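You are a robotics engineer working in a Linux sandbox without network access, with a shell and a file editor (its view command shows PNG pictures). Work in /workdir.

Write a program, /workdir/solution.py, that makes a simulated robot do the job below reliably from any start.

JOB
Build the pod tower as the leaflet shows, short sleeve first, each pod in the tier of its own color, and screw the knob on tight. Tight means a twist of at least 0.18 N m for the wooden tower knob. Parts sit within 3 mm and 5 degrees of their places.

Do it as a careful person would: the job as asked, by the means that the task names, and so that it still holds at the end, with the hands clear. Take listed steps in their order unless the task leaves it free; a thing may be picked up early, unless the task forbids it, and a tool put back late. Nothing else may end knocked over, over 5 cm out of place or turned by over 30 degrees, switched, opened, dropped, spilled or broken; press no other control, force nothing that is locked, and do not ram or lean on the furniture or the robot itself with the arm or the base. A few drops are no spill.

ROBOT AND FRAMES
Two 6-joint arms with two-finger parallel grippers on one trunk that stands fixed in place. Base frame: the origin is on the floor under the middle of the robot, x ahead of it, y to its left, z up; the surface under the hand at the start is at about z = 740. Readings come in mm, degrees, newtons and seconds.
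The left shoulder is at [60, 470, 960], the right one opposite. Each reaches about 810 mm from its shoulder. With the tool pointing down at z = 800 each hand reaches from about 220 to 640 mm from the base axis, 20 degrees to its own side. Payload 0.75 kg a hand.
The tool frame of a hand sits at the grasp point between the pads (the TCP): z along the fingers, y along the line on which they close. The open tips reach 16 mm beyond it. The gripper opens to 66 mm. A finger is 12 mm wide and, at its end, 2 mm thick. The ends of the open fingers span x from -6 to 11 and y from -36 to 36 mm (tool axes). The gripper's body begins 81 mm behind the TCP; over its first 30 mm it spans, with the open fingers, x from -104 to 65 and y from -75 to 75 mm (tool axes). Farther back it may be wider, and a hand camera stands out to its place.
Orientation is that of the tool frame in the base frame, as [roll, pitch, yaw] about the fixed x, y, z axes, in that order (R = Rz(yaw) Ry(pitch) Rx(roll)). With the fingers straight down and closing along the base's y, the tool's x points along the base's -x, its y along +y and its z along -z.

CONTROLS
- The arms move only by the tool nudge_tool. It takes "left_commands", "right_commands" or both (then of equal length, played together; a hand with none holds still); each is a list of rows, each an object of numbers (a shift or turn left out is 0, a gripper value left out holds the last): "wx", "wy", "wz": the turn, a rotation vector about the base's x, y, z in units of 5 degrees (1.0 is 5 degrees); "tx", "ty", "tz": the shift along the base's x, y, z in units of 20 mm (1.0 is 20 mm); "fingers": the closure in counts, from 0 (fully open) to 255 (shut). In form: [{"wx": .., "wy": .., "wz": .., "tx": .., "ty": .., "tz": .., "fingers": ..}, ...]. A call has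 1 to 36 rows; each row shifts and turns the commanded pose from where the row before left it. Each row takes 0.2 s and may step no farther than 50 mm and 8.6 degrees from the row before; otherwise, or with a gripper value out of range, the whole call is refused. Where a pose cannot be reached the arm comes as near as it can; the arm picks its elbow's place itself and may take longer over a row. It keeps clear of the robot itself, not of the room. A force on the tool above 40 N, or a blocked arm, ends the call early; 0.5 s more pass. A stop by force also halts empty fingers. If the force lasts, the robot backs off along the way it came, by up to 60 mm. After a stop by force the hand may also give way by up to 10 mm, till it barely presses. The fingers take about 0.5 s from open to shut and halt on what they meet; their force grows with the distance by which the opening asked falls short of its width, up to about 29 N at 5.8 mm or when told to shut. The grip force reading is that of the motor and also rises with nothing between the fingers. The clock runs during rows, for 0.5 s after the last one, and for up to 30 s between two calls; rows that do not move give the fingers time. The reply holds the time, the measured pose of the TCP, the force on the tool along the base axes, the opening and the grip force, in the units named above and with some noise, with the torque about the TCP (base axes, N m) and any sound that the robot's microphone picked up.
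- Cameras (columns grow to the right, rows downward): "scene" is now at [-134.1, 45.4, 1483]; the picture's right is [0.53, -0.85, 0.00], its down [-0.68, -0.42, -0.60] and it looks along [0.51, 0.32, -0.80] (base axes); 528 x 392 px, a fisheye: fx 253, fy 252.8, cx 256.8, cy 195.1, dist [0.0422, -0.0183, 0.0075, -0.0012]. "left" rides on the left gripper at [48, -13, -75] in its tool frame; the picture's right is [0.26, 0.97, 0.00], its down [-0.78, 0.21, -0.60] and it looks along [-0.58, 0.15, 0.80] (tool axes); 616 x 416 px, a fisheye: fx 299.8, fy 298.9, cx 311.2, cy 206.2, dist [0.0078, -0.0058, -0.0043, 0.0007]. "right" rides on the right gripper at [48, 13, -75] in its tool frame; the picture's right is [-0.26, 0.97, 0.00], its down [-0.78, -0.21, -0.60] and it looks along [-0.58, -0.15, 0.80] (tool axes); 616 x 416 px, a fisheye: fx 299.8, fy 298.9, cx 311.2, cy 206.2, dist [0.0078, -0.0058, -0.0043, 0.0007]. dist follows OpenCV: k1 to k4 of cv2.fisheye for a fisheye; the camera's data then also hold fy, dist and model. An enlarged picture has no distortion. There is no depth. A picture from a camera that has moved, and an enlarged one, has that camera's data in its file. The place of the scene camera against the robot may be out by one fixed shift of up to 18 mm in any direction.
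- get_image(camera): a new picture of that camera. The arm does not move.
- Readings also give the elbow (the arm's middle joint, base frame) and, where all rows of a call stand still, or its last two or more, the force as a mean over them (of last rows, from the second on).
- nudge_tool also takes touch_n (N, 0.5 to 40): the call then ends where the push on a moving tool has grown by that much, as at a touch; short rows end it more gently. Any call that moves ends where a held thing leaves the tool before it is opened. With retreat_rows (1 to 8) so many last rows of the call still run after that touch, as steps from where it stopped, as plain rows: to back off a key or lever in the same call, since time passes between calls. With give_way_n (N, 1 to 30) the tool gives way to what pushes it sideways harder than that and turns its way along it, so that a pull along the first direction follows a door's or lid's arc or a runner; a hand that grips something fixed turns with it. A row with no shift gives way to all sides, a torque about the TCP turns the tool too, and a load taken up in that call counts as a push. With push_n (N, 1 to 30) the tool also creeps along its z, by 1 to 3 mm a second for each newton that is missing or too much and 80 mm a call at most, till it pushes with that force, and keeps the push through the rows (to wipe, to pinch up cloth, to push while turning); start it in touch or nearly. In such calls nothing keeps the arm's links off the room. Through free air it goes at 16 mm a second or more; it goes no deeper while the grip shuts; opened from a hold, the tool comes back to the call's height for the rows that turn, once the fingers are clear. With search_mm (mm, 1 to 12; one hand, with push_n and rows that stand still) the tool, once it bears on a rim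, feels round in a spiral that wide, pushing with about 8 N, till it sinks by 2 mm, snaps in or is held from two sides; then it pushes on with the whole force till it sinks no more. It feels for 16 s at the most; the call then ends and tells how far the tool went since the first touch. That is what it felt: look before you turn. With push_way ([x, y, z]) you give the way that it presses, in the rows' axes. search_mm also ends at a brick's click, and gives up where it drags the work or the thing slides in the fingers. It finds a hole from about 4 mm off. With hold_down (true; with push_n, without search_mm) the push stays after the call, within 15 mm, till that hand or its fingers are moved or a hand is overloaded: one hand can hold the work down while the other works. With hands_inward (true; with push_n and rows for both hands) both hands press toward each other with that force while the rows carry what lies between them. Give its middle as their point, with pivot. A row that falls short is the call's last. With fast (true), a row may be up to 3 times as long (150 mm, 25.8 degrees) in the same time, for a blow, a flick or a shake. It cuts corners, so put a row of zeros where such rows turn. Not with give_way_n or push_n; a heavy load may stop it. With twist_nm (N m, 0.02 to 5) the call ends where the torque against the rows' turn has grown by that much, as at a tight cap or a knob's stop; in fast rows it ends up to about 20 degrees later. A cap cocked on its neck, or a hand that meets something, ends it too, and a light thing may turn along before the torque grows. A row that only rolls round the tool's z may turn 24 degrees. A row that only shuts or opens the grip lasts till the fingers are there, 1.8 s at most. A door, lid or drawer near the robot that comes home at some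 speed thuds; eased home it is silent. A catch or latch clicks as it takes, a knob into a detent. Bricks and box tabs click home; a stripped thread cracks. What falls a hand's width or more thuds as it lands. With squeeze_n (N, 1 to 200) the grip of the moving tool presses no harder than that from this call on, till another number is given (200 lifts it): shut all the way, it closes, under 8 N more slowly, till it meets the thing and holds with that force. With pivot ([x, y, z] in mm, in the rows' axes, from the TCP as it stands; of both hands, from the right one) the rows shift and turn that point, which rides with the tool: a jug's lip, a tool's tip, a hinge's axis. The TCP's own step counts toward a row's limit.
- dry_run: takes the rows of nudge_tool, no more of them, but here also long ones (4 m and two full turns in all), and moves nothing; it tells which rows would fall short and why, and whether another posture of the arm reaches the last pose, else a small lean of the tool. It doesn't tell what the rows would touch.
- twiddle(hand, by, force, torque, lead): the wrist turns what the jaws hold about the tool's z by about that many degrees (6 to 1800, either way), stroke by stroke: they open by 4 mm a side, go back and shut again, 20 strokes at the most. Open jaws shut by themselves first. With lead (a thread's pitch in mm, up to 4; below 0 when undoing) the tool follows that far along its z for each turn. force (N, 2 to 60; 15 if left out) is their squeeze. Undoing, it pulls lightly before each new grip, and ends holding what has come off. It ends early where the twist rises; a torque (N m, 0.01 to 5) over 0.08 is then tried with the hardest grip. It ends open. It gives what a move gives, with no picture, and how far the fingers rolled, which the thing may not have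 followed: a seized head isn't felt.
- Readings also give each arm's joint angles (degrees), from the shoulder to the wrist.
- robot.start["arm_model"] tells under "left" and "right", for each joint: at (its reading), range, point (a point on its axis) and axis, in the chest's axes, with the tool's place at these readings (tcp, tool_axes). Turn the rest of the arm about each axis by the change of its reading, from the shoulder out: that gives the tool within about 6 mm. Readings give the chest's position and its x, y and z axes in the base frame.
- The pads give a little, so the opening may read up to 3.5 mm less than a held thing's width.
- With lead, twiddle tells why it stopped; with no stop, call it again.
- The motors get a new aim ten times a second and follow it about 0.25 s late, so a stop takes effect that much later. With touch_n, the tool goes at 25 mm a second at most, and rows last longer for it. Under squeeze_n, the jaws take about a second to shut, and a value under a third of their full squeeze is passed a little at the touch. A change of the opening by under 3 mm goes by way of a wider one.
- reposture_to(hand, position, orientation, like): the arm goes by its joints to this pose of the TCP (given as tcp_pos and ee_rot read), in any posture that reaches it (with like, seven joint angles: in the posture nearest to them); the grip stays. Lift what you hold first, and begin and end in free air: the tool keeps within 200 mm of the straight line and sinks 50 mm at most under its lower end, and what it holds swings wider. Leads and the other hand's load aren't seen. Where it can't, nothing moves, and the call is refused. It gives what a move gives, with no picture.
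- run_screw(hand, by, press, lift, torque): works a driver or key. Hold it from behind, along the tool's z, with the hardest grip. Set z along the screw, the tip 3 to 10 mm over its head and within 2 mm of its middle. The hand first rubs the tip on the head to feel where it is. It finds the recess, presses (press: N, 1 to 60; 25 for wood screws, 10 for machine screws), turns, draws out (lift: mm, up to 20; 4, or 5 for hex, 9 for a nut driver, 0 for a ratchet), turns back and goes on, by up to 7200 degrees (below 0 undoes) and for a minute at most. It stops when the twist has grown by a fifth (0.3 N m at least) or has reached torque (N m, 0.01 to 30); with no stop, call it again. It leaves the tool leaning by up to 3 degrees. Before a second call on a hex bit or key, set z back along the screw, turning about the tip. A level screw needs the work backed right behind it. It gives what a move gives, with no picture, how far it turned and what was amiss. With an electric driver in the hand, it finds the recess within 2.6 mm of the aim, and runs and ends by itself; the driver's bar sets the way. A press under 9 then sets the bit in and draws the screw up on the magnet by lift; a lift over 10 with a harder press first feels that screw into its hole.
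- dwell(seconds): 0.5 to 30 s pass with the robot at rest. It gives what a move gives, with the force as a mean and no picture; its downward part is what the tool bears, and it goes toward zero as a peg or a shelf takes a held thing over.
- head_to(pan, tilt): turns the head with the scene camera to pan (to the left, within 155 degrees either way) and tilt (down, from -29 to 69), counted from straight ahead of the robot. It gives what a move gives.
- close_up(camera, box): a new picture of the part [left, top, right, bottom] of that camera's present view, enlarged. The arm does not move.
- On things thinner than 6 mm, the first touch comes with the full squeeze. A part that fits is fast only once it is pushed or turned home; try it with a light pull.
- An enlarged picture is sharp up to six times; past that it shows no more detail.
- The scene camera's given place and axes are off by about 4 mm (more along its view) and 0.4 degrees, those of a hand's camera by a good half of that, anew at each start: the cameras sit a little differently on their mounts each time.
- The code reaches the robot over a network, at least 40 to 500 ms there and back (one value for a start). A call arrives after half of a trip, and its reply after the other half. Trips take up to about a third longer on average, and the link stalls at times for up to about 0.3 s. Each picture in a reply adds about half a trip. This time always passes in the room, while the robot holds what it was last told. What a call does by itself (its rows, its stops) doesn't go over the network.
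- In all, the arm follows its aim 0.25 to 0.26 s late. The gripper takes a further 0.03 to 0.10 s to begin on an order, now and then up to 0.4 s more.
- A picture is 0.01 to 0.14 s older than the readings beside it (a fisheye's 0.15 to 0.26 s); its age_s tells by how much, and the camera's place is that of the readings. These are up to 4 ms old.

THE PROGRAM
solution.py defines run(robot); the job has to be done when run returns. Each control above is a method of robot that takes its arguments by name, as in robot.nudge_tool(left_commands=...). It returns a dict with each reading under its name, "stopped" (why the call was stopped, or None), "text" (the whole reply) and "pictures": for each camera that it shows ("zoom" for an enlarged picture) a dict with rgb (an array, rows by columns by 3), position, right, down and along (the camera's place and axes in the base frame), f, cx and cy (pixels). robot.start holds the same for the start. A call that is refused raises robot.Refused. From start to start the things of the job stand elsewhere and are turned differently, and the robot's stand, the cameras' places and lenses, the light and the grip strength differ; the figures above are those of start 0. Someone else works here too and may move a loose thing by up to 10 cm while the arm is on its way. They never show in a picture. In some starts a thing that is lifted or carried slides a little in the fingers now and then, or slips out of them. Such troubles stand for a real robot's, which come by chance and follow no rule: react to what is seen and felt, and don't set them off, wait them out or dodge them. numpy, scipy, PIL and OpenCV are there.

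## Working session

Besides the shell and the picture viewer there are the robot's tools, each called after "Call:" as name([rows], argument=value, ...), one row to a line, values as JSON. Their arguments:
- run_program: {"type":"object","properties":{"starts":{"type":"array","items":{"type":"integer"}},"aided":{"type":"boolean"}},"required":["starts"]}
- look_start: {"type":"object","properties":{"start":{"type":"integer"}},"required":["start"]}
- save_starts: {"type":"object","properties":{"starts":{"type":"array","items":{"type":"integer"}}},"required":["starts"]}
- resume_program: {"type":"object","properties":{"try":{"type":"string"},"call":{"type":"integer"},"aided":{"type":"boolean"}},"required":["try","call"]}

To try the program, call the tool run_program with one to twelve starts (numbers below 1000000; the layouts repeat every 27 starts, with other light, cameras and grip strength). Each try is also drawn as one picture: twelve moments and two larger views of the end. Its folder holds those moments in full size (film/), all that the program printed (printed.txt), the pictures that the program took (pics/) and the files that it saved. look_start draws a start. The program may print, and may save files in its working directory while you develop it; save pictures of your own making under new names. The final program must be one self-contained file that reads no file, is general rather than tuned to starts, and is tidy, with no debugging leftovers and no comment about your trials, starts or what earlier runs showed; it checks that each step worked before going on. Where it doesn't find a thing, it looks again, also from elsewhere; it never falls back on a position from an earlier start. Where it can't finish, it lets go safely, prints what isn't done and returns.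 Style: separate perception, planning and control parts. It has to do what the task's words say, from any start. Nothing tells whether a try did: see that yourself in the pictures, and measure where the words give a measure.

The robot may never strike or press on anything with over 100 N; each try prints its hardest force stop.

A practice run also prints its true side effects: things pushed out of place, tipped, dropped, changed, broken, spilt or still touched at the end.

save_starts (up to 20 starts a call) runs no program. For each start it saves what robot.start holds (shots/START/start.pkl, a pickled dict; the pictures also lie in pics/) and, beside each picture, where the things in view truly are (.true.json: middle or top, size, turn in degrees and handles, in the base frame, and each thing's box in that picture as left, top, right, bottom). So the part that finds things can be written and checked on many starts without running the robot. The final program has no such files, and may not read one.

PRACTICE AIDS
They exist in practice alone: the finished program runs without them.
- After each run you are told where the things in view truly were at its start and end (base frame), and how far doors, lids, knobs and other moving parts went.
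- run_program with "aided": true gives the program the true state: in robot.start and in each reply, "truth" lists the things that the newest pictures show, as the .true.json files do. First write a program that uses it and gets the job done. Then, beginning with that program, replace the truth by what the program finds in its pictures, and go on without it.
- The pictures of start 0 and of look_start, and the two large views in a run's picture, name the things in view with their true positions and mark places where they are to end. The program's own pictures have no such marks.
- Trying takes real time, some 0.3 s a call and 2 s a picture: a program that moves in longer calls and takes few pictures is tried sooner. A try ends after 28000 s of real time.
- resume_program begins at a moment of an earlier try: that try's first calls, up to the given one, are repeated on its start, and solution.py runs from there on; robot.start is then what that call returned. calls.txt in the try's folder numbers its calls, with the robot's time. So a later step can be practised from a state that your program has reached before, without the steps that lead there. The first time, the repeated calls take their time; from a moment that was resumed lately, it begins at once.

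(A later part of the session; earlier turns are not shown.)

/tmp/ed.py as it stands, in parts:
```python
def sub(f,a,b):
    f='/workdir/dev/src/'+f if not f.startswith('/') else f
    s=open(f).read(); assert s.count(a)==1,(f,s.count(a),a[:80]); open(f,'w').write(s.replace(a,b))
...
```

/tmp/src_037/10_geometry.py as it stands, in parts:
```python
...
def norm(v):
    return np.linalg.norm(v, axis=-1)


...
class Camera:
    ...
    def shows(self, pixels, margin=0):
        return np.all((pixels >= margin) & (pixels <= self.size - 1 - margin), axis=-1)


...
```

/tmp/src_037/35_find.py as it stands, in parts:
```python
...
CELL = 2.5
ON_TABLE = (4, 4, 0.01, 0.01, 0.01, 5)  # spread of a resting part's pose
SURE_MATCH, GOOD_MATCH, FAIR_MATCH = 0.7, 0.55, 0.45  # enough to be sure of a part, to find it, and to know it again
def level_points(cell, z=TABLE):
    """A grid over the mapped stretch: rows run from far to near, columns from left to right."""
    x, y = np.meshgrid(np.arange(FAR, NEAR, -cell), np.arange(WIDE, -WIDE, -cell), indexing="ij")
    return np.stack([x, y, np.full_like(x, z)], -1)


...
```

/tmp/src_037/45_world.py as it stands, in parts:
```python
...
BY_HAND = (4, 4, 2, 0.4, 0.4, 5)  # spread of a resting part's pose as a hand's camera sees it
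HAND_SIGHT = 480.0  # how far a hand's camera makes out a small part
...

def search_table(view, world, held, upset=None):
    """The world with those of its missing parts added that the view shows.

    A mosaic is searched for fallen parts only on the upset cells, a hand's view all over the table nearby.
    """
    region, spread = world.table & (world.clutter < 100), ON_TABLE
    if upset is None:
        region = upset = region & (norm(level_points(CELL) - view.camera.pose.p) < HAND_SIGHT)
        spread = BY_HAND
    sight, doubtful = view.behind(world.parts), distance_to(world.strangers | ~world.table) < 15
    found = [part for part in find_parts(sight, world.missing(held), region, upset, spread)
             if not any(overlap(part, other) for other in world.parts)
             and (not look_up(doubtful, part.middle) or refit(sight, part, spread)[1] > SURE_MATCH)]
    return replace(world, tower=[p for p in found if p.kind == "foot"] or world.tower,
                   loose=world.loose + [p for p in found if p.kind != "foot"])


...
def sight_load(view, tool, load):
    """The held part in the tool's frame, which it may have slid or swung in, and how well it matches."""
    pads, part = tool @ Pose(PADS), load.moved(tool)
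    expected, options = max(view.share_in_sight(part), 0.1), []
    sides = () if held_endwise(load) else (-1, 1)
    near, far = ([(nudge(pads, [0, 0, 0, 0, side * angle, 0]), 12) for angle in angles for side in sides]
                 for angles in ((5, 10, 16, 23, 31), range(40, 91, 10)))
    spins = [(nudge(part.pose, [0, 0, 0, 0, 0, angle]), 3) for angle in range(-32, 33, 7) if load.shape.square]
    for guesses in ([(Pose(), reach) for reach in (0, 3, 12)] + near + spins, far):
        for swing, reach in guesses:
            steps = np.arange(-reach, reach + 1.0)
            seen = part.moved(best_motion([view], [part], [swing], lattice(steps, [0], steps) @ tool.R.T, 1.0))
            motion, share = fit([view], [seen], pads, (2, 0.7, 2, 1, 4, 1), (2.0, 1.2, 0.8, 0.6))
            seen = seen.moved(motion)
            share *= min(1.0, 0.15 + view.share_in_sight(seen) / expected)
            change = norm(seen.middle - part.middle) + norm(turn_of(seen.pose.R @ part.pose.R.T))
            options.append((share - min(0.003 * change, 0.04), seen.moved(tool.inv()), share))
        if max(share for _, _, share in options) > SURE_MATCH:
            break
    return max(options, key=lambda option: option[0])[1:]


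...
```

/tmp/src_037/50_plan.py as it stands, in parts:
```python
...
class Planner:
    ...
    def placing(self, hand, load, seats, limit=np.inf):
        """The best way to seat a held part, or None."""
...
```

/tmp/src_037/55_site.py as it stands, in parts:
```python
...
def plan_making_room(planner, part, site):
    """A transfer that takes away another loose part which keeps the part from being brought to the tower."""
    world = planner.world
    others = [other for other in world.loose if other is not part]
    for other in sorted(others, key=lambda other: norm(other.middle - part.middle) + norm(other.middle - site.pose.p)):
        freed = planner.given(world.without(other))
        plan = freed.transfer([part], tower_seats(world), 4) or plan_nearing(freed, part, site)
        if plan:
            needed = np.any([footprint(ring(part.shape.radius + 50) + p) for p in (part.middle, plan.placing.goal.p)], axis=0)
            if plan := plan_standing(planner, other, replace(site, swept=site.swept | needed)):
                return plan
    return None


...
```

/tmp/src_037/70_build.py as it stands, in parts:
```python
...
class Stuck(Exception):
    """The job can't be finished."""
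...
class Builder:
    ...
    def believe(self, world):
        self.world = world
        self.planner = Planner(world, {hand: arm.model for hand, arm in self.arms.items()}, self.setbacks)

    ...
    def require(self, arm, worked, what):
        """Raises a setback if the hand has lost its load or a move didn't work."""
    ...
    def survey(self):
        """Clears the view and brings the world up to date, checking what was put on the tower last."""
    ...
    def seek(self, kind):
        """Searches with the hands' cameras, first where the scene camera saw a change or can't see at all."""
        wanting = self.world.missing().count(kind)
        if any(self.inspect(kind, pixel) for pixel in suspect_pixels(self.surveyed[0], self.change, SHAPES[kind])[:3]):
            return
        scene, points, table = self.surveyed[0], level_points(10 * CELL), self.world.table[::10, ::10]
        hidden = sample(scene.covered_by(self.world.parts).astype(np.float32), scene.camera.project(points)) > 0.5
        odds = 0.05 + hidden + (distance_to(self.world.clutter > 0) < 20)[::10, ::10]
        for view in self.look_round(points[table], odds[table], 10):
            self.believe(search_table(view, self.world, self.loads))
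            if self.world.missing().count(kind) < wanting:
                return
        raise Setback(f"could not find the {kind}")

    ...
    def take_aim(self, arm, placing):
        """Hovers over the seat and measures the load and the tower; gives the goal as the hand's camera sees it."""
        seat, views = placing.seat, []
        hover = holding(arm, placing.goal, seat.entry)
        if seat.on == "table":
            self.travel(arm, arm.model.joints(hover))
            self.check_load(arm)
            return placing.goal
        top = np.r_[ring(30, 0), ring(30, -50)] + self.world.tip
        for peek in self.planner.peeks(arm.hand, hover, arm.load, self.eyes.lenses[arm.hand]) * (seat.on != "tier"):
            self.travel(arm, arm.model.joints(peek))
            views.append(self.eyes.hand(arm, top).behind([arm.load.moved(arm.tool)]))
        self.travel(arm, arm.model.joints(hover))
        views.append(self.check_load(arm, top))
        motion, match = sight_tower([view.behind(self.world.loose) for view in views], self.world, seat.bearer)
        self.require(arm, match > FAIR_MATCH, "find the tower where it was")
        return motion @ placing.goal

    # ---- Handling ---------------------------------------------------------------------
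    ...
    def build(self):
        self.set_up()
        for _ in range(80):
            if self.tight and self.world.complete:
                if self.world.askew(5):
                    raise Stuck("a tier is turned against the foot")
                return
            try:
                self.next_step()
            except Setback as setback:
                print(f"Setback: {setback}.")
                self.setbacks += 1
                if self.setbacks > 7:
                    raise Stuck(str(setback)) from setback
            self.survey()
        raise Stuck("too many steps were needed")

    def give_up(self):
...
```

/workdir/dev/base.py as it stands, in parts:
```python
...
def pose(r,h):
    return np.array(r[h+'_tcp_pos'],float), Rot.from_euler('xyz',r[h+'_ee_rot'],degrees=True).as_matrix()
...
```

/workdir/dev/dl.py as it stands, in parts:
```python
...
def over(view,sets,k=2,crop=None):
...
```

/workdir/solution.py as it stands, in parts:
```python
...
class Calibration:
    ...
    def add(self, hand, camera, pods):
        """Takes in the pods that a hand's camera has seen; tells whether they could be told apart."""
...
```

```bash
cd /workdir/dev/src; cat 10_geometry.py 40_calib.py 60_arm.py
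```

```text
# ======================================================================================
# Geometry: poses, cameras and the arms' kinematics
# ======================================================================================

HANDS = ("left", "right")
SIDE = {"left": 1.0, "right": -1.0}
SHOULDER = {hand: np.array([60.0, 470.0 * SIDE[hand], 960.0]) for hand in HANDS}
UPPER_ARM = np.array([59.6, 0.0, 300.0])
FOREARM = 300.0
WRIST_TO_TCP = 199.7
FLANGE_TO_TOOL = np.array([[0.0, 0, 1], [0, 1, 0], [-1, 0, 0]])
TOOL_DOWN = np.diag([-1.0, 1, -1])
TABLE = 740.0
FULL_OPENING = 66.0
UP = np.array([0.0, 0, 1])


def rx(degrees):
    c, s = np.cos(np.radians(degrees)), np.sin(np.radians(degrees))
    return np.array([[1, 0, 0], [0, c, -s], [0, s, c]])


def ry(degrees):
    c, s = np.cos(np.radians(degrees)), np.sin(np.radians(degrees))
    return np.array([[c, 0, s], [0, 1, 0], [-s, 0, c]])


def rz(degrees):
    c, s = np.cos(np.radians(degrees)), np.sin(np.radians(degrees))
    return np.array([[c, -s, 0], [s, c, 0], [0, 0, 1]])


def turn(vector):
    """The rotation matrix of a rotation vector in degrees."""
    return cv2.Rodrigues(np.radians(np.asarray(vector, float)))[0]


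def turn_of(matrix):
    """The rotation vector, in degrees, of a rotation matrix."""
    return Rotation.from_matrix(matrix).as_rotvec(degrees=True)


def norm(v):
    return np.linalg.norm(v, axis=-1)


def unit(v):
    return v / (norm(v)[..., None] + 1e-12)


def heading(v):
    return np.degrees(np.arctan2(v[1], v[0]))


def angle_between(a, b):
    return np.degrees(np.arccos(np.clip(unit(a) @ unit(b), -1, 1)))


def wrap(angle, period=360.0):
    return (angle + period / 2) % period - period / 2


def ring(radius, z=0.0, count=32):
    a = np.linspace(0, 2 * np.pi, count, endpoint=False)
    return np.stack([radius * np.cos(a), radius * np.sin(a), np.full(count, float(z))], 1)


class Pose:
    """A rigid placement, or a stack of them: position p and axes R (as columns)."""

    def __init__(self, p=(0, 0, 0), R=None):
        self.p = np.array(p, float)
        self.R = np.eye(3) if R is None else np.array(R, float)

    @staticmethod
    def stack(poses):
        return Pose([pose.p for pose in poses], [pose.R for pose in poses])

    def __getitem__(self, index):
        return Pose(self.p[index], self.R[index])

    def __matmul__(self, other):
        return Pose(self.p + (self.R @ other.p[..., None])[..., 0], self.R @ other.R)

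    def inv(self):
        return Pose(-self.R.T @ self.p, self.R.T)

    def to_world(self, points):
        return np.asarray(points, float) @ self.R.T + self.p

    def to_local(self, points):
        return (np.asarray(points, float) - self.p) @ self.R

    def shifted(self, by):
        return Pose(self.p + by, self.R)

    def toward(self, other, share):
        return Pose(self.p + share * (other.p - self.p),
                    turn(share * turn_of(other.R @ self.R.T)) @ self.R)

    @property
    def yaw(self):
        return heading(self.R[:, 0])

    @property
    def lean(self):
        return angle_between(self.R[:, 2], UP)


def tool_axes(azimuth, tilt, roll=0.0):
    """Fingers down, then leaning their tips by tilt toward the azimuth."""
    return rz(azimuth) @ ry(-tilt) @ TOOL_DOWN @ rz(roll)


class Camera:
    """A picture with its lens and the pose from which it was taken."""

    def __init__(self, picture):
        axes = np.array([picture["right"], picture["down"], picture["along"]], float).T
        u, _, v = np.linalg.svd(axes)
        self.told = self.pose = Pose(picture["position"], u @ v)
        self.focal = np.array([picture["f"], picture.get("fy", picture["f"])], float)
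        self.centre = np.array([picture["cx"], picture["cy"]], float)
        self.dist = picture.get("dist")
        self.rgb = picture["rgb"]
        self.size = np.array(self.rgb.shape[1::-1])

    def at(self, pose):
        moved = copy.copy(self)
        moved.pose = pose
        return moved

    def _spread(self, angle):
        return 1 + sum(k * angle ** (2 * i + 2) for i, k in enumerate(self.dist))

    def pixel_of(self, local):
        if self.dist is None:
            flat = local[..., :2] / np.maximum(local[..., 2:], 1e-3)
        else:
            r = norm(local[..., :2]) + 1e-9
            angle = np.arctan2(r, local[..., 2])
            flat = local[..., :2] * (angle * self._spread(angle) / r)[..., None]
        return flat * self.focal + self.centre

    def project(self, points):
        return self.pixel_of(self.pose.to_local(points))

    def ray(self, pixels):
        flat = (np.asarray(pixels, float) - self.centre) / self.focal
        if self.dist is not None:
            r = norm(flat) + 1e-9
            angle = r
            for _ in range(6):
                angle = r / self._spread(angle)
            local = np.concatenate([flat * (np.sin(angle) / r)[..., None], np.cos(angle)[..., None]], -1)
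        else:
            local = unit(np.concatenate([flat, np.ones_like(flat[..., :1])], -1))
        return local @ self.pose.R.T

    def on_level(self, pixels, z):
        ray = self.ray(pixels)
        return self.pose.p + ray * ((z - self.pose.p[2]) / ray[..., 2])[..., None]

    def shows(self, pixels, margin=0):
        return np.all((pixels >= margin) & (pixels <= self.size - 1 - margin), axis=-1)


def arm_points(hand, q):
    """Elbow, wrist and tool pose of the nominal arm at six joint angles."""
    s = -SIDE[hand]
    R = rz(s * q[0]) @ ry(q[1])
    elbow = SHOULDER[hand] + R @ UPPER_ARM
    R = R @ ry(q[2] - 90)
    wrist = elbow + FOREARM * R[:, 0]
    R = R @ rx(s * q[3]) @ ry(q[4]) @ rx(s * q[5])
    return elbow, wrist, Pose(wrist + WRIST_TO_TCP * R[:, 0], R @ FLANGE_TO_TOOL)


def forward(hand, q):
    return arm_points(hand, q)[2]


def inverse(hand, tool):
    """Joint angles of the nominal arm, elbow up and wrist bent down; NaN out of reach."""
    s = -SIDE[hand]
    wrist = tool.p - WRIST_TO_TCP * tool.R[..., 2] - SHOULDER[hand]
    x, y, z = np.moveaxis(wrist, -1, 0)
    upper = norm(UPPER_ARM)
    span = np.where((norm(wrist) > 100) & (norm(wrist) < upper + FOREARM), norm(wrist), np.nan)
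    azimuth, slope = np.arctan2(y, x), np.arctan2(np.hypot(x, y), z)
    rising = slope - np.arccos((span ** 2 + upper ** 2 - FOREARM ** 2) / (2 * span * upper))
    falling = slope + np.arccos((span ** 2 + FOREARM ** 2 - upper ** 2) / (2 * span * FOREARM))
    shoulder = rising - np.arctan2(UPPER_ARM[0], UPPER_ARM[2])
    along = np.stack([np.sin(falling) * np.cos(azimuth), np.sin(falling) * np.sin(azimuth), np.cos(falling)], -1)
    across = np.stack([-np.sin(azimuth), np.cos(azimuth), 0 * azimuth], -1)
    m = np.stack([along, across, np.cross(along, across)], -2) @ tool.R @ FLANGE_TO_TOOL.T
    return np.degrees(np.stack([s * azimuth, shoulder, falling - shoulder, s * np.arctan2(m[..., 1, 0], -m[..., 2, 0]),
                                np.arccos(np.clip(m[..., 0, 0], -1, 1)), s * np.arctan2(m[..., 0, 1], m[..., 0, 2])], -1))


HAND_CAMERA = {
    "left": Pose([48.0, -12.46, -75.45], turn(np.degrees([-0.5444, -0.4187, 1.2652]))),
    "right": Pose([48.0, 12.46, -75.45], turn(np.degrees([-0.4482, -0.5833, 1.7599]))),
}


class ArmModel:
    """Where a hand and its camera truly are, given the joint readings."""

    # Spread of the joints' zeros, the base's shift and lean, the camera's shift and turn.
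    SPREAD = np.array([2, 1, 1, 4, 3, 4] + [5, 5, 4] + [0.4, 0.4] + [3, 3, 3] + [0.3, 0.3, 0.3])

    def __init__(self, hand, errors=None):
        errors = np.zeros(len(self.SPREAD)) if errors is None else np.asarray(errors, float)
        self.hand = hand
        self.zeros = errors[:6]
        lean = turn([errors[9], errors[10], 0])
        self.base = Pose(SHOULDER[hand] + errors[6:9] - lean @ SHOULDER[hand], lean)
        mount = HAND_CAMERA[hand]
        self.mount = Pose(mount.p + errors[11:14], turn(errors[14:17]) @ mount.R)

    def tool(self, q):
        return self.base @ forward(self.hand, q + self.zeros)

    def joints(self, tool):
        return inverse(self.hand, self.base.inv() @ tool) - self.zeros

    def readings(self, camera):
        """The joint readings at which a picture of the hand's camera was taken."""
        return inverse(self.hand, camera.told @ HAND_CAMERA[self.hand].inv())

    def locate(self, camera):
        return camera.at(self.tool(self.readings(camera)) @ self.mount)


# ======================================================================================
# Perception: learning the errors of the arms and cameras from the pods' lids
# ======================================================================================

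POD_TOP = np.array([0, 0, SHAPES["red pod"].height])


class Calibration:
    """Adjusts both arm models, the scene camera and the pods' places until all sightings agree."""

    SCENE_SPREAD = np.array([11, 11, 11, 0.4, 0.4, 0.4])

    def __init__(self, scene, pods):
        self.scene, self.kinds = scene, [pod.kind for pod in pods]
        self.lids = np.array([pod.pose.to_world(POD_TOP) for pod in pods])
        self.sightings = []
        self.spread = np.r_[ArmModel.SPREAD, ArmModel.SPREAD, self.SCENE_SPREAD, np.full(2 * len(pods), 50.0)]
        self.values = np.zeros(len(self.spread))

    def unpack(self, values):
        """The arm models, the motion that corrects the scene camera, and the lids' places."""
        left, right, scene, lids = np.split(values, np.cumsum([len(ArmModel.SPREAD)] * 2 + [6]))
        return ({"left": ArmModel("left", left), "right": ArmModel("right", right)},
                nudge(Pose(self.scene.pose.p), scene), self.lids + lids.reshape(-1, 2) @ np.eye(2, 3))

    def misses(self, values):
        """By how much each lid is seen away from where it should be, in units of the expected noise."""
        models, correction, lids = self.unpack(values)
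        misses = [(self.scene.at(correction @ self.scene.pose).project(lids) - self.scene.project(self.lids)) / 0.4]
        for hand, q, camera, numbers, pixels in self.sightings:
            misses.append((camera.at(models[hand].tool(q) @ models[hand].mount).project(lids[numbers]) - pixels) / 0.6)
        return np.concatenate(misses)

    def add(self, hand, camera, pods):
        """Takes in the pods that a hand's camera has seen; tells whether they could be told apart."""
        models, _, lids = self.unpack(self.values)
        seen = np.array([pod.pose.to_world(POD_TOP) for pod in pods]).reshape(-1, 3)
        numbers, chosen = self._pair(seen, [pod.kind for pod in pods], lids)
        if len(numbers) < 3:
            return False
        self.sightings.append((hand, models[hand].readings(camera), camera, numbers, camera.project(seen[chosen])))
        self.values = least_squares(self._residuals, self.values, x_scale=self.spread, max_nfev=12).x
        return True

    def _residuals(self, values):
        misses = self.misses(values)
        soft = 1 + (norm(misses)[:, None] / 3) ** 2
        return np.r_[(misses / soft ** 0.25).ravel(), values / self.spread]

    def _pair(self, seen, kinds, lids):
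        """Matches the seen lids with the known ones, allowing for a common shift and turn."""
        alike = np.array([[a == b for b in kinds] for a in self.kinds]).reshape(len(lids), -1)
        best, pairs = -np.inf, ([], [])
        for (known, new), yaw in itertools.product(np.argwhere(alike), range(-9, 10, 3)):
            shift = norm(lids[known] - seen[new])
            distances = norm(lids[:, None] - ((seen - seen[new]) @ rz(yaw).T + lids[known])) + 1000 * ~alike
            rows, columns = linear_sum_assignment(np.minimum(distances, 30))
            worth = (30 - np.minimum(distances[rows, columns], 30)).sum() - 0.2 * shift
            if shift < 90 and worth > best:
                close = distances[rows, columns] < 30
                best, pairs = worth, (rows[close], columns[close])
        return pairs

# ======================================================================================
# Control: moving the soft arms
# ======================================================================================

TOUCH = 12.0  # N


def eased(seconds):
    """Shares of the way at the end of each row, for a soft start and stop."""
    count = max(1, int(np.ceil(seconds / 0.2)))
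    if count < 3:
        return np.arange(1, count + 1) / count
    steps = np.r_[0.3, 0.7, np.ones(count - 1), 0.7, 0.3, 0.1]
    return np.cumsum(steps) / steps.sum()


class Arm:
    """Drives one arm along joint paths, making up for the lag that weight and friction cause."""

    def __init__(self, robot, hand):
        self.robot, self.hand = robot, hand
        self.model = ArmModel(hand)
        self.slack = np.zeros(6)  # how far the joints' aims lie from where they would rest without friction
        self.load = None  # the held part, in the tool's frame
        self.note(robot.start)

    def note(self, reply):
        self.reply = reply
        axes = Rotation.from_euler("xyz", reply[self.hand + "_ee_rot"], degrees=True).as_matrix()
        told = np.delete(reply[self.hand + "_joint angles"], 2)
        solved = inverse(self.hand, Pose(reply[self.hand + "_tcp_pos"], axes))
        self.q = solved if abs(solved - told).max() < 1 else told
        self.opening = reply[self.hand + "_grip_width"]
        self.twist = reply[self.hand + "_ft_torque"][2]

    @property
    def tool(self):
        return self.model.tool(self.q)

    def sag(self, q):
        """How far the joints' aims lie above the readings under the arm's own weight."""
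        elbow, wrist, tool = arm_points(self.hand, q)
        out = rz(-SIDE[self.hand] * q[0])[:, 0]
        hand = wrist + 0.4 * (tool.p - wrist)
        levers = np.array([wrist - SHOULDER[self.hand], hand - elbow]) @ out / 1000
        return np.array([0, -2.6 * levers[0], -1.5 * levers[1], 0, 0, 0])

    def play(self, q):
        """How far a moving joint lags behind its aim; the shoulder's friction grows with its load."""
        return np.array([0.12, max(0.3, -0.55 * self.sag(q)[1]), 0.33, 0.07, 0.07, 0.0])

    def rows_along(self, path):
        """Rows that take the readings through the path, and the joints' aims and slack after them."""
        aim = self.q + self.sag(self.q) + self.slack
        pose, before, rows = forward(self.hand, aim), self.q, []
        slack = np.clip(self.slack, -self.play(self.q), self.play(self.q))
        for q in path:
            moving = abs(q - before) > 0.04
            slack = np.where(moving, self.play(q) * np.sign(q - before), slack)
            aim = q + self.sag(q) + slack
            ahead = forward(self.hand, aim)
            shift, spin = ahead.p - pose.p, turn_of(ahead.R @ pose.R.T)
            parts = int(max(norm(shift) / 48, norm(spin) / 8.2)) + 1
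            values = np.r_[shift / 20, spin / 5] / parts
            rows += [dict(zip(("tx", "ty", "tz", "wx", "wy", "wz"), values.tolist())) for _ in range(parts)]
            before, pose = np.where(moving, q, before), ahead
        return rows, aim, slack

    def follow(self, path, rest=0, contact=False, **options):
        """Runs along a joint path; tells whether it got through without a stop."""
        if not np.isfinite(path).all():
            return False
        rows, aim, slack = self.rows_along(path)
        rows += [{"tx": 0.0} for _ in range(rest)]
        before = self.q
        for begin in range(0, len(rows), 36):
            self.note(self.robot.nudge_tool(**{self.hand + "_commands": rows[begin:begin + 36]}, **options))
            if self.reply["stopped"] or any("out of reach" in key for key in self.reply):
                self.slack = np.zeros(6)
                return False
        self.slack = aim - self.q - self.sag(self.q)
        if not contact:
            dragged = (abs(self.q - before) > 0.12) & ((self.q - before) * slack > 0)
            self.slack = np.where(dragged, slack, np.clip(self.slack, -self.play(self.q), self.play(self.q)))
        return True

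    def swing(self, corners, speed=200.0):
        """Goes through a list of joint angles along straight lines in joint space."""
        path = []
        for a, b in zip([self.q, *corners], corners):
            places = np.array([forward(self.hand, q).p for q in np.linspace(a, b, 7)])
            seconds = max(norm(np.diff(places, axis=0)).sum() / speed, abs(b - a).max() / (0.18 * speed))
            path += [a + share * (b - a) for share in eased(seconds) if seconds > 0]
        return self.follow(path, rest=1)

    def line(self, goal, speed=80.0, **options):
        """Takes the tool along a straight line to a true pose."""
        start = self.tool
        seconds = max(norm(goal.p - start.p) / speed, norm(turn_of(goal.R @ start.R.T)) / (0.25 * speed))
        return self.follow([self.model.joints(start.toward(goal, share)) for share in eased(seconds)], **options)

    def haul(self, goal):
        """Drags something heavy to a pose, leading the soft joints by as much as they have fallen short."""
        lead = np.zeros(6)
        for _ in range(4):
            start = self.tool
            shares = eased(max(norm(goal.p - start.p) / 40, 1.0))
            path = [self.model.joints(start.toward(goal, share)) + min(row / 4, 1) * lead for row, share in enumerate(shares, 1)]
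            if not self.follow(path, contact=True) or norm(goal.p - self.tool.p) < 8:
                break
            lead = np.clip(lead + 0.9 * (self.model.joints(goal) - self.q), -8, 8)

    def miss(self, goal, point):
        """The way from a point of the tool to where it is with the tool at the goal."""
        return goal.to_world(point) - self.tool.to_world(point)

    def steer(self, miss, point, drop=0.0):
        """Lowers the wrist, and takes a point of the tool sideways by the wrist's own joints, which stick least."""
        wrist = self.tool.to_world([0, 0, -WRIST_TO_TCP])
        swing = np.degrees(0.9 * np.cross(UP, miss) / (self.tool.to_world(point) - wrist)[2])
        return self.follow([self.model.joints(nudge(Pose(wrist), [0, 0, -drop, *swing]) @ self.tool)])

    def settle(self, goal, point, tolerance):
        """Corrects the pose until the readings put that point of the tool at the goal, or at least near it."""
        for _ in range(9):
            miss, crooked = self.miss(goal, point), norm(turn_of(goal.R @ self.tool.R.T))
            roughly = norm(miss[:2]) < 3 and abs(miss[2]) < 1.7 and crooked < 1.8
            if roughly and norm(miss[:2]) < tolerance:
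                return True
            if not (self.steer(miss, point) if roughly else self.line(goal, 25)):
                return False
        miss, crooked = self.miss(goal, point), norm(turn_of(goal.R @ self.tool.R.T))
        return norm(miss[:2]) < tolerance + 2 and abs(miss[2]) < 3.2 and crooked < 4

    def glide(self, goal, point, tolerance, steps=10):
        """Brings a point of the tool down to the goal in short steps, so that no big joint has to turn back."""
        for step in range(steps + 1):
            miss = self.miss(goal, point)
            if norm(miss[:2]) < tolerance * (1 + step / steps) and miss[2] > -1:
                return True
            if step == steps or norm(miss[:2]) > 7 or not self.steer(miss, point, np.clip(-miss[2], 0, 3)):
                break
        return False

    def lower(self, goal, allowance):
        """Goes down gently to a pose, or till it meets something; tells whether it got to within the allowance."""
        for beyond in (0, 4, 7):
            free = self.line(goal.shifted(-beyond * UP), 25, contact=True, touch_n=TOUCH)
            if self.tool.p[2] - goal.p[2] < allowance:
                return True
            if not free:
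                break
        return False

    def relax(self):
        """Stops pushing against whatever the hand touches."""
        self.follow([self.q])

    def fingers(self, opening):
        count = float(np.clip(255 * (1 - opening / FULL_OPENING), 0, 255))
        self.note(self.robot.nudge_tool(**{self.hand + "_commands": [{"fingers": count}]}))
```

```bash
cd /workdir; cat /tmp/ed.py; cat > /tmp/e1.py <<'EOF'
exec(open('/tmp/ed.py').read())
sub('45_world.py','min(0.003 * change, 0.04)','min(0.003 * change, 0.12)')
sub('45_world.py','''def search_table(view, world, held, upset=None):
    """The world with those of its missing parts added that the view shows.

    A mosaic is searched for fallen parts only on the upset cells, a hand's view all over the table nearby.
    """
    region, spread = world.table & (world.clutter < 100), ON_TABLE
    if upset is None:
        region = upset = region & (norm(level_points(CELL) - view.camera.pose.p) < HAND_SIGHT)
        spread = BY_HAND
''','''def search_table(view, world, held, upset, by_hand=False):
    """The world with those of its missing parts added that the view shows; on the upset cells they may have fallen over."""
    region, spread = world.table & (world.clutter < 100), BY_HAND if by_hand else ON_TABLE
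    if by_hand:
        region &= norm(level_points(CELL) - view.camera.pose.p) < HAND_SIGHT
''')
sub('70_build.py','self.believe(search_table(view, self.world, self.loads))','self.believe(search_table(view, self.world, self.loads, self.setbacks > 0, by_hand=True))')
sub('55_site.py','''norm(other.middle - site.pose.p)):
        freed''','''norm(other.middle - site.pose.p))[:6]:
        freed''')
sub('70_build.py','''        self.require(arm, match > FAIR_MATCH, "find the tower where it was")
        return motion @ placing.goal
''','''        if match <= FAIR_MATCH:
            self.survey()
        self.require(arm, match > FAIR_MATCH, "find the tower where it was")
        return motion @ placing.goal
''')
sub('70_build.py','''                    raise Stuck(str(setback)) from setback
            self.survey()
''','''                    raise Stuck(str(setback)) from setback
            if not (self.loads and self.setbacks % 2):  # with a part still in hand, every other try follows at once
                self.survey()
''')
EOF
python3 /tmp/e1.py; grep -n "search_table" dev/dbg.py dev/src/* | head; cat mk.sh; sed -n 1,200p dev/dbg.py
```

```text
def sub(f,a,b):
    f='/workdir/dev/src/'+f if not f.startswith('/') else f
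    s=open(f).read(); assert s.count(a)==1,(f,s.count(a),a[:80]); open(f,'w').write(s.replace(a,b))
def between(f,a,b,new):
    f='/workdir/dev/src/'+f if not f.startswith('/') else f
    s=open(f).read(); i=s.index(a); j=len(s) if b is None else s.index(b,i); open(f,'w').write(s[:i]+new+s[j:])
dev/src/45_world.py:100:def search_table(view, world, held, upset, by_hand=False):
dev/src/45_world.py:209:    world = search_table(view, check_seats(view, world, held) if tower else world, held, upset)
dev/src/70_build.py:160:            self.believe(search_table(view, self.world, self.loads, self.setbacks > 0, by_hand=True))
#!/bin/bash
# mk.sh [extra python line]  -> development solution ; mk.sh final -> plain
cd /workdir
if [ "$1" = final ]; then cat dev/src/*.py > solution.py; else cat dev/src/*.py dev/dbg.py > solution.py; echo "$1" >> solution.py; fi
python -c "import ast;ast.parse(open('solution.py').read())" && wc -l solution.py


# ---------------- development wrapper ----------------
import pickle, time, traceback, os
np.set_printoptions(precision=1, suppress=True, linewidth=220)
NM={'pod tower foot':'foot','short spacer sleeve':'short sleeve','long spacer sleeve':'long sleeve','red tower tier':'red tier','green tower tier':'green tier','dark roast pod':'red pod','decaf pod':'green pod','brass ferrule':'ferrule','wooden tower knob':'knob'}
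class D: fresh=False; fumble=None; fumbles=0; n=0; t=0; truth={}; f=None; depth=0; b=None; last=None; dumps=0; t0=time.time()
def log(*a):
    if D.f is None: D.f=open('log.txt','w')
    print('%4d %5.0f '%(D.n,D.t)+'  '*D.depth+' '.join(str(x) for x in a),file=D.f,flush=True)
class Proxy:
    def __init__(s,r): s.r=r; s.start=r.start; s.Refused=r.Refused; D.last=r.start
    def __getattr__(s,name):
        f=getattr(s.r,name)
        def g(**kw):
            drop=False
            if name=='nudge_tool' and D.fumble is not None and D.b:
                key=[k for k in kw if k.endswith('_commands')][0]; rows=kw[key]; arm=D.b.arms[key[:-9]]
                if arm.load and len(rows)>6 and len(kw)==1:
                    if D.fumble<len(rows):
                        k=min(D.fumble,29); rows=[dict(x) for x in rows[:k+2]]; rows[k]['fingers']=float(max(0,255*(1-(held_width(arm.load)+22)/66)))
                        kw={key:rows+[{'tx':0.}]*3+[{'fingers':255.}]}; drop=True; D.fumble=None
                    else: D.fumble-=len(rows)
            try: r=f(**kw)
            except s.r.Refused as e:
                log('REFUSED',name,e); raise
            if D.t>LIMIT: raise Stuck('dev time limit')
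            D.n+=1; D.t=r.get('t',D.t); D.last=r
            if 'truth' in r and r.get('pictures'): D.truth=r['truth']
            if drop: r['stopped']='FUMBLE at %s'%np.array(r[arm.hand+'_tcp_pos'])
            if r.get('stopped'): log('STOP',r['stopped'])
            for k in r:
                if 'reach' in k or 'sound' in k or 'heard' in k: log('NOTE',k,r[k])
            return r
        return g
def tr(kind,near):
    c=[t for t in (D.truth or []) if NM.get(t['name'])==kind]
    if not c: return None
    return min(c,key=lambda t:norm(np.array(t['centre'])-near))
def cmp(part):
    t=tr(part.kind,part.middle)
    if t is None: return ''
    d=part.middle-np.array(t['centre'])
    if part.kind=='foot': d[2]=0
    if part.kind=='foot': d=(part.pose.to_world([0,0,POST_TOP])-[*t['centre'][:2],909])
    return 'err %s'%d+(' yaw %.1f'%wrap(part.pose.yaw-t['yaw'],90) if part.shape.square else '')+(' lean %.1f/%.0f'%(part.pose.lean,t.get('tilt',0)) if part.pose.lean>0.5 or t.get('tilt') else '')
def show(x):
    if isinstance(x,Arm): return x.hand
    if isinstance(x,Part): return '%s@%s'%(x.kind,x.pose.p)
    if isinstance(x,Pose): return 'P%s t%.0f'%(x.p,180-x.lean)
    if isinstance(x,Transfer): return 'T(%s tilt%.0f cost%.1f %s)'%(show(x.part)+' ENDWISE'*bool(held_endwise(x.part.at(x.grip.inv()))),180-(x.part.pose@x.grip).lean,x.cost,show(x.placing))
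    if isinstance(x,Placing): return 'Pl(%s %s %s rel%d)'%(x.hand,x.seat.on,x.goal.p,x.release)
    if isinstance(x,Site): return 'Site(%s %s %s)'%(x.pose.p,x.hand,[p.kind for p in x.blockers])
    if isinstance(x,(list,tuple)): return '['+' '.join(show(y) for y in x[:4])+']'
    if isinstance(x,(float,np.floating)): return '%.2f'%x
    if isinstance(x,np.ndarray) and x.size<9: return str(x)
    if isinstance(x,(str,int,bool,np.bool_,type(None))): return str(x)
    return type(x).__name__
def trace(owner,name,after=None,enter=True):
    f=getattr(owner,name) if owner else globals()[name]
    def g(*a,**k):
        args=a[1:] if owner and owner is not Arm else a
        head=name+' '+(' '.join(show(x) for x in args) if enter else show(args[1]) if name=='sight_part' else '')
        if enter: log(head)
        D.depth+=1; c=time.process_time()
        try: r=f(*a,**k)
        finally: D.depth-=1
        t=after and after(a,r); c=time.process_time()-c
        if t is not None and t is not False and t is not np.False_: log('=>' if enter else head+' =>',t,'(%.0fs)'%c if c>2 else '')
        return r
    if owner: setattr(owner,name,g)
    else: globals()[name]=g
def dump(name,obj):
    pickle.dump(obj,open('%s_%04d.pkl'%(name,D.n),'wb'))
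def lite(v): return (v.camera,[(p.kind,p.pose,None if p.kind!='fingers' else p.shape) for p in v.screens])
def flat(parts): return [(p.kind,p.pose) for p in parts]
def after_survey(a,r):
    b=a[0]; w=b.world
    s='tower %d loose %d missing %s'%(len(w.tower),len(w.loose),w.missing(b.loads))
    if D.truth and w.tower:
        s+=' | foot '+cmp(w.foot)+' skews %s'%['%.1f/%s'%(w.skew(p),tr(p.kind,p.middle) and tr('foot',p.middle) and wrap(tr(p.kind,p.middle)['yaw']-tr('foot',p.middle)['yaw'],90)) for p in w.tower[1:] if p.shape.square]
        bad=[(p.kind,cmp(p)) for p in w.loose if tr(p.kind,p.middle) and norm(p.middle-tr(p.kind,p.middle)['centre'])>10]
        if bad: s+=' | BAD %s'%bad
        for k in set(w.missing(b.loads)): s+=' | TRUE %s %s'%(k,[(t['centre'],t.get('tilt')) for t in D.truth if NM.get(t['name'])==k and all(norm(p.middle-t['centre'])>12 for p in w.parts if p.kind==k)])
        s+=''.join(' | FALLEN %s lean %.0f'%(show(p),p.pose.lean) for p in w.loose if p.pose.lean>5 or w.perched(p))+' change %d'%np.sum(b.change)*bool(np.sum(b.change))
    save_state(b)
    return s
def save_state(b):
    w=b.world
    st=dict(n=D.n,models={h:a.model.__dict__ for h,a in b.arms.items()},corr=b.eyes.correction,tower=flat(w.tower),loose=flat(w.loose),table=np.packbits(w.table),shape=w.table.shape,
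        strangers=w.strangers,scene=b.surveyed[0].camera,truth=D.truth,clutter=(w.clutter/20).astype(np.uint8),loads={h:(a.load and (a.load.kind,a.load.pose)) for h,a in b.arms.items()},
        misc={k:v for k,v in b.__dict__.items() if isinstance(v,(int,float,bool,np.bool_))})
    import gzip; gzip.open('state_%04d.pkl.gz'%D.n,'wb',compresslevel=1).write(pickle.dumps(plain(st)))
def plain(x):
    if isinstance(x,Pose): return ('POSE',x.p,x.R)
    if isinstance(x,Part): return ('PART',x.kind,plain(x.pose),[s.corners for s in x.shape.solids] if x.kind=='fingers' else None)
    if isinstance(x,Camera): return ('CAM',plain(x.__dict__))
    if isinstance(x,Sight): return ('VIEW',plain(x.camera),plain(x.screens))
    if isinstance(x,World): return ('WORLD',x.table,(x.clutter/20).astype(np.uint8),plain(x.tower),plain(x.loose))
    if isinstance(x,dict): return {k:plain(v) for k,v in x.items()}
    if isinstance(x,list): return [plain(v) for v in x]
    if isinstance(x,tuple): return tuple(plain(v) for v in x)
    return x
def unplain(x):
    if isinstance(x,tuple) and x and isinstance(x[0],str):
        if x[0]=='POSE': return Pose(x[1],x[2])
        if x[0]=='PART':
            if x[3] is None: return Part(x[1],unplain(x[2]))
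            return fingers_at(unplain(x[2]),2*abs(x[3][0][:,1]).min()-(len(x[3])>2))
        if x[0]=='CAM':
            c=Camera.__new__(Camera); c.__dict__.update(unplain(x[1])); return c
        if x[0]=='VIEW': return View(unplain(x[1]),unplain(x[2]))
        if x[0]=='WORLD': return World(x[1],x[2].astype(np.float32)*20,x[2]>0,unplain(x[3]),unplain(x[4]))
    if isinstance(x,dict): return {k:unplain(v) for k,v in x.items()}
    if isinstance(x,list): return [unplain(v) for v in x]
    if isinstance(x,tuple): return tuple(unplain(v) for v in x)
    return x
def keep(name,a,r):
    if KEEP: pickle.dump(plain((a,r,D.truth)),open('%s_%04d.pkl'%(name,D.n),'wb'))
    return ''
AIMED={}; FUMBLE={}; MAXF=5; LIMIT=2200; KEEP=True; MOVES=[]
def install():
    for n in ('pick','place','drag','turn_knob','seek','resume_knob','catch_thread'):
        if hasattr(Builder,n): trace(Builder,n)
    trace(Builder,'survey',after_survey,False); trace(Builder,'set_up',after_survey,False)
    for n in ('stroke','tighten'): trace(Builder,n,lambda a,r:'%s twist %.2f q5 %.0f z %.1f'%(r,a[1].twist,a[1].q[5],a[1].tool.p[2]),False)
    trace(Arm,'settle',lambda a,r:'%s miss %s'%(r,-a[0].miss(a[1],a[2])),False)
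    trace(Arm,'glide',lambda a,r:'%s miss %s'%(r,-a[0].miss(a[1],a[2])),False)
    trace(Arm,'lower',lambda a,r:'%s miss %s F %s'%(r,a[0].tool.p-a[1].p,a[0].reply[a[0].hand+'_ft_force']),False)
    trace(Arm,'fingers',lambda a,r:a[1]==0 and a[0].opening,False)
    trace(None,'choose_site',lambda a,r:show(r),False)
    trace(None,'sight_part',lambda a,r:'%.2f moved %s %s'%(r[1],r[0].pose.p-a[1].pose.p,cmp(r[0]))+keep('part',a,r),False)
    trace(None,'sight_load',lambda a,r:'%.2f moved %s turned %s %s'%(r[1],r[0].middle-a[2].middle,turn_of(r[0].pose.R@a[2].pose.R.T),cmp(r[0].moved(a[1])))+keep('load',a,r),False)
    trace(None,'sight_tower',lambda a,r:'%.2f tip moved %s yaw %.1f %s'%(r[1],r[0].to_world(a[1].tip)-a[1].tip,r[0].yaw,cmp(a[2].moved(r[0])))+keep('tower',a,r),False)
    trace(None,'seating',lambda a,r:r[1]>0.4 and '%.2f moved %s yaw %.1f %s'%(r[1],r[0].pose.p-a[2].pose.p,wrap(r[0].pose.yaw-a[2].pose.yaw,90),cmp(r[0])),False)
    pk=Builder.pick
    def pick(s,plan):
        D.fumble=None; fresh=plan.part.pose.lean<5 and not s.world.perched(plan.part); pk(s,plan)
        rng=np.random.default_rng(int(abs(s.arms['left'].q[0])*1e4+D.n))
        if rng.random()<FUMBLE.get(plan.part.kind.split()[-1],0) and plan.part.pose.lean<5 and D.fumbles<MAXF: D.fumble=int(rng.integers(2,45)); D.fumbles+=1
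        D.fresh=fresh
    Builder.pick=pick
    pl=Builder.place
    def place(s,placing):
        arm=s.arms[placing.hand]; rng=np.random.default_rng(int(abs(s.arms['left'].q[0])*1e4+D.n))
        if D.fresh and rng.random()<AIMED.get(arm.load.kind.split()[-1],0) and D.fumbles<MAXF and s.setbacks==0:
            for _ in range(60):
                ts=[p for p in s.world.parts if p.shape.square]+[s.world.foot]*2+[s.world.parts[rng.integers(len(s.world.parts))]]
                t=ts[rng.integers(len(ts))]; mid=arm.load.moved(arm.tool).middle
                tool=arm.tool.shifted((t.middle+[*rng.uniform(-1,1,2)*(t.shape.radius*0.55),0]-mid)*[1,1,0]); need=rng.uniform(9,25)
                while s.planner.room.leeway(tool,arm.opening+22,arm.load)<need and tool.p[2]<1100: tool=tool.shifted(5*UP)
                if s.planner.strain(arm.hand,tool)<3:
                    D.fumbles+=1; s.travel(arm,arm.model.joints(tool)); log('FUMBLE over',show(t),'from',arm.load.moved(arm.tool).middle)
                    arm.fingers(min(66,arm.load.shape.width+22)); arm.fingers(0); s.require(arm,True,''); break
        D.fresh=False
        return pl(s,placing)
    Builder.place=place
    trace(None,'find_stray',lambda a,r:'%.2f %s %s places %d'%(r[1],show(r[0]),cmp(r[0]),len(a[2]))+keep('stray',a,r),False); trace(Builder,'inspect')
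    for n in ('plan_nearing','plan_making_room','plan_standing','plan_moving_out','plan_setting_down'): trace(None,n,lambda a,r:show(r),False)
    trace(Builder,'square_up'); trace(Builder,'doubt'); trace(Arm,'haul',lambda a,r:'miss %s'%(a[0].tool.p-a[1].p),False)
    fo=Arm.follow
    def follow(s,path,rest=0,contact=False,**o):
        if not np.isfinite(path).all(): log('NAN PATH'); return False
        q0=s.q; _,aim,slack=s.rows_along(path); r=fo(s,path,rest,contact,**o)
        if len(path)==1 and contact and rest==2 or len(path)==0: log('creep q5 %.1f twist %.2f'%(s.q[5],s.twist))
        MOVES.append((D.n,s.hand,q0,np.array(path),aim,slack,s.q,contact,s.load and s.load.kind,rest,r,s.reply[s.hand+'_ft_force'],s.reply[s.hand+'_ft_torque'])); return r
    Arm.follow=follow
    init=Builder.__init__
    def new(s,*a): init(s,*a); D.b=s
    Builder.__init__=new
    si=Setback.__init__
    def sinit(s,*a): si(s,*a); log('SETBACK',*a)
    Setback.__init__=sinit
def load_state(b,path):
    import gzip; st=unplain(pickle.loads(gzip.open(path).read())); D.n=st['n']
    for h,a in b.arms.items():
        a.model.__dict__.update(st['models'][h]); a.load=st['loads'][h] and Part(*st['loads'][h])
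    b.eyes.correction=st['corr']; b.__dict__.update(st['misc'])
    b.believe(World(np.unpackbits(st['table'])[:np.prod(st['shape'])].reshape(st['shape'])>0,st['clutter'].astype(np.float32)*20,st.get('strangers',st['clutter']>0),[Part(*p) for p in st['tower']],[Part(*p) for p in st['loose']]))
    return st
RESUME=None
_run=run
def run(robot):
    install()
    if RESUME:
        def set_up(b): b.eyes.face_table(); load_state(b,RESUME); b.surveyed=b.eyes.scene(),b.world
        Builder.set_up=set_up
    try: _run(Proxy(robot))
    except Exception:
        log(traceback.format_exc()); print(traceback.format_exc()[-700:])
    pickle.dump(MOVES,open('moves.pkl','wb'))
    import resource; log('END real %.0f cpu %.0f mem %d'%(time.time()-D.t0,time.process_time(),resource.getrusage(0).ru_maxrss//1024))
```

```bash
cd /workdir; ./mk.sh final; awk 'length>120{print FILENAME": "FNR": "length}' dev/src/*.py; python3 - <<'EOF'
import ast,re,collections
s=open('/workdir/solution.py').read(); t=ast.parse(s)
names=set()
for n in ast.walk(t):
    if isinstance(n,(ast.FunctionDef,ast.ClassDef)): names.add(n.name)
for n in t.body:
    if isinstance(n,ast.Assign):
        for x in ast.walk(n):
            if isinstance(x,ast.Name) and isinstance(x.ctx,ast.Store): names.add(x.id)
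for n in ast.walk(t):
    if isinstance(n,ast.Attribute) and isinstance(n.ctx,ast.Store): names.add(n.attr)
for k in sorted(names):
    c=len(re.findall(r'\b'+k+r'\b',s))
    if c<2: print('unused',k)
# unused locals / params
for f in ast.walk(t):
    if isinstance(f,ast.FunctionDef):
        st={x.id for x in ast.walk(f) if isinstance(x,ast.Name) and isinstance(x.ctx,ast.Store)}|{a.arg for a in f.args.args}
        ld={x.id for x in ast.walk(f) if isinstance(x,ast.Name) and isinstance(x.ctx,ast.Load)}
        u=st-ld-{'_','self'}
        if u: print(f.name,u)
print([f.name for f in ast.walk(t) if isinstance(f,(ast.FunctionDef,ast.ClassDef)) and not ast.get_docstring(f) and f.end_lineno-f.lineno>7])
EOF
python3 -m pyflakes solution.py 2>&1 | head -3
```

```text
2496 solution.py
dev/src/10_geometry.py: 199: 122
dev/src/35_find.py: 90: 124
dev/src/45_world.py: 43: 124
dev/src/45_world.py: 65: 121
dev/src/45_world.py: 101: 124
dev/src/45_world.py: 141: 123
dev/src/45_world.py: 206: 123
dev/src/45_world.py: 249: 123
dev/src/45_world.py: 279: 121
dev/src/50_plan.py: 47: 121
dev/src/50_plan.py: 228: 122
dev/src/50_plan.py: 237: 122
dev/src/50_plan.py: 299: 134
dev/src/50_plan.py: 358: 123
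dev/src/50_plan.py: 366: 124
dev/src/50_plan.py: 382: 125
dev/src/55_site.py: 46: 125
dev/src/55_site.py: 78: 129
dev/src/55_site.py: 82: 126
dev/src/55_site.py: 132: 124
dev/src/55_site.py: 168: 123
dev/src/55_site.py: 172: 126
dev/src/60_arm.py: 109: 129
dev/src/70_build.py: 288: 126
dev/src/70_build.py: 425: 125
unused __getitem__
unused __matmul__
['Builder', '__init__', 'ray', '__init__', 'further_cost', '__init__', 'pick', 'build']
python3.13: No module named pyflakes
```

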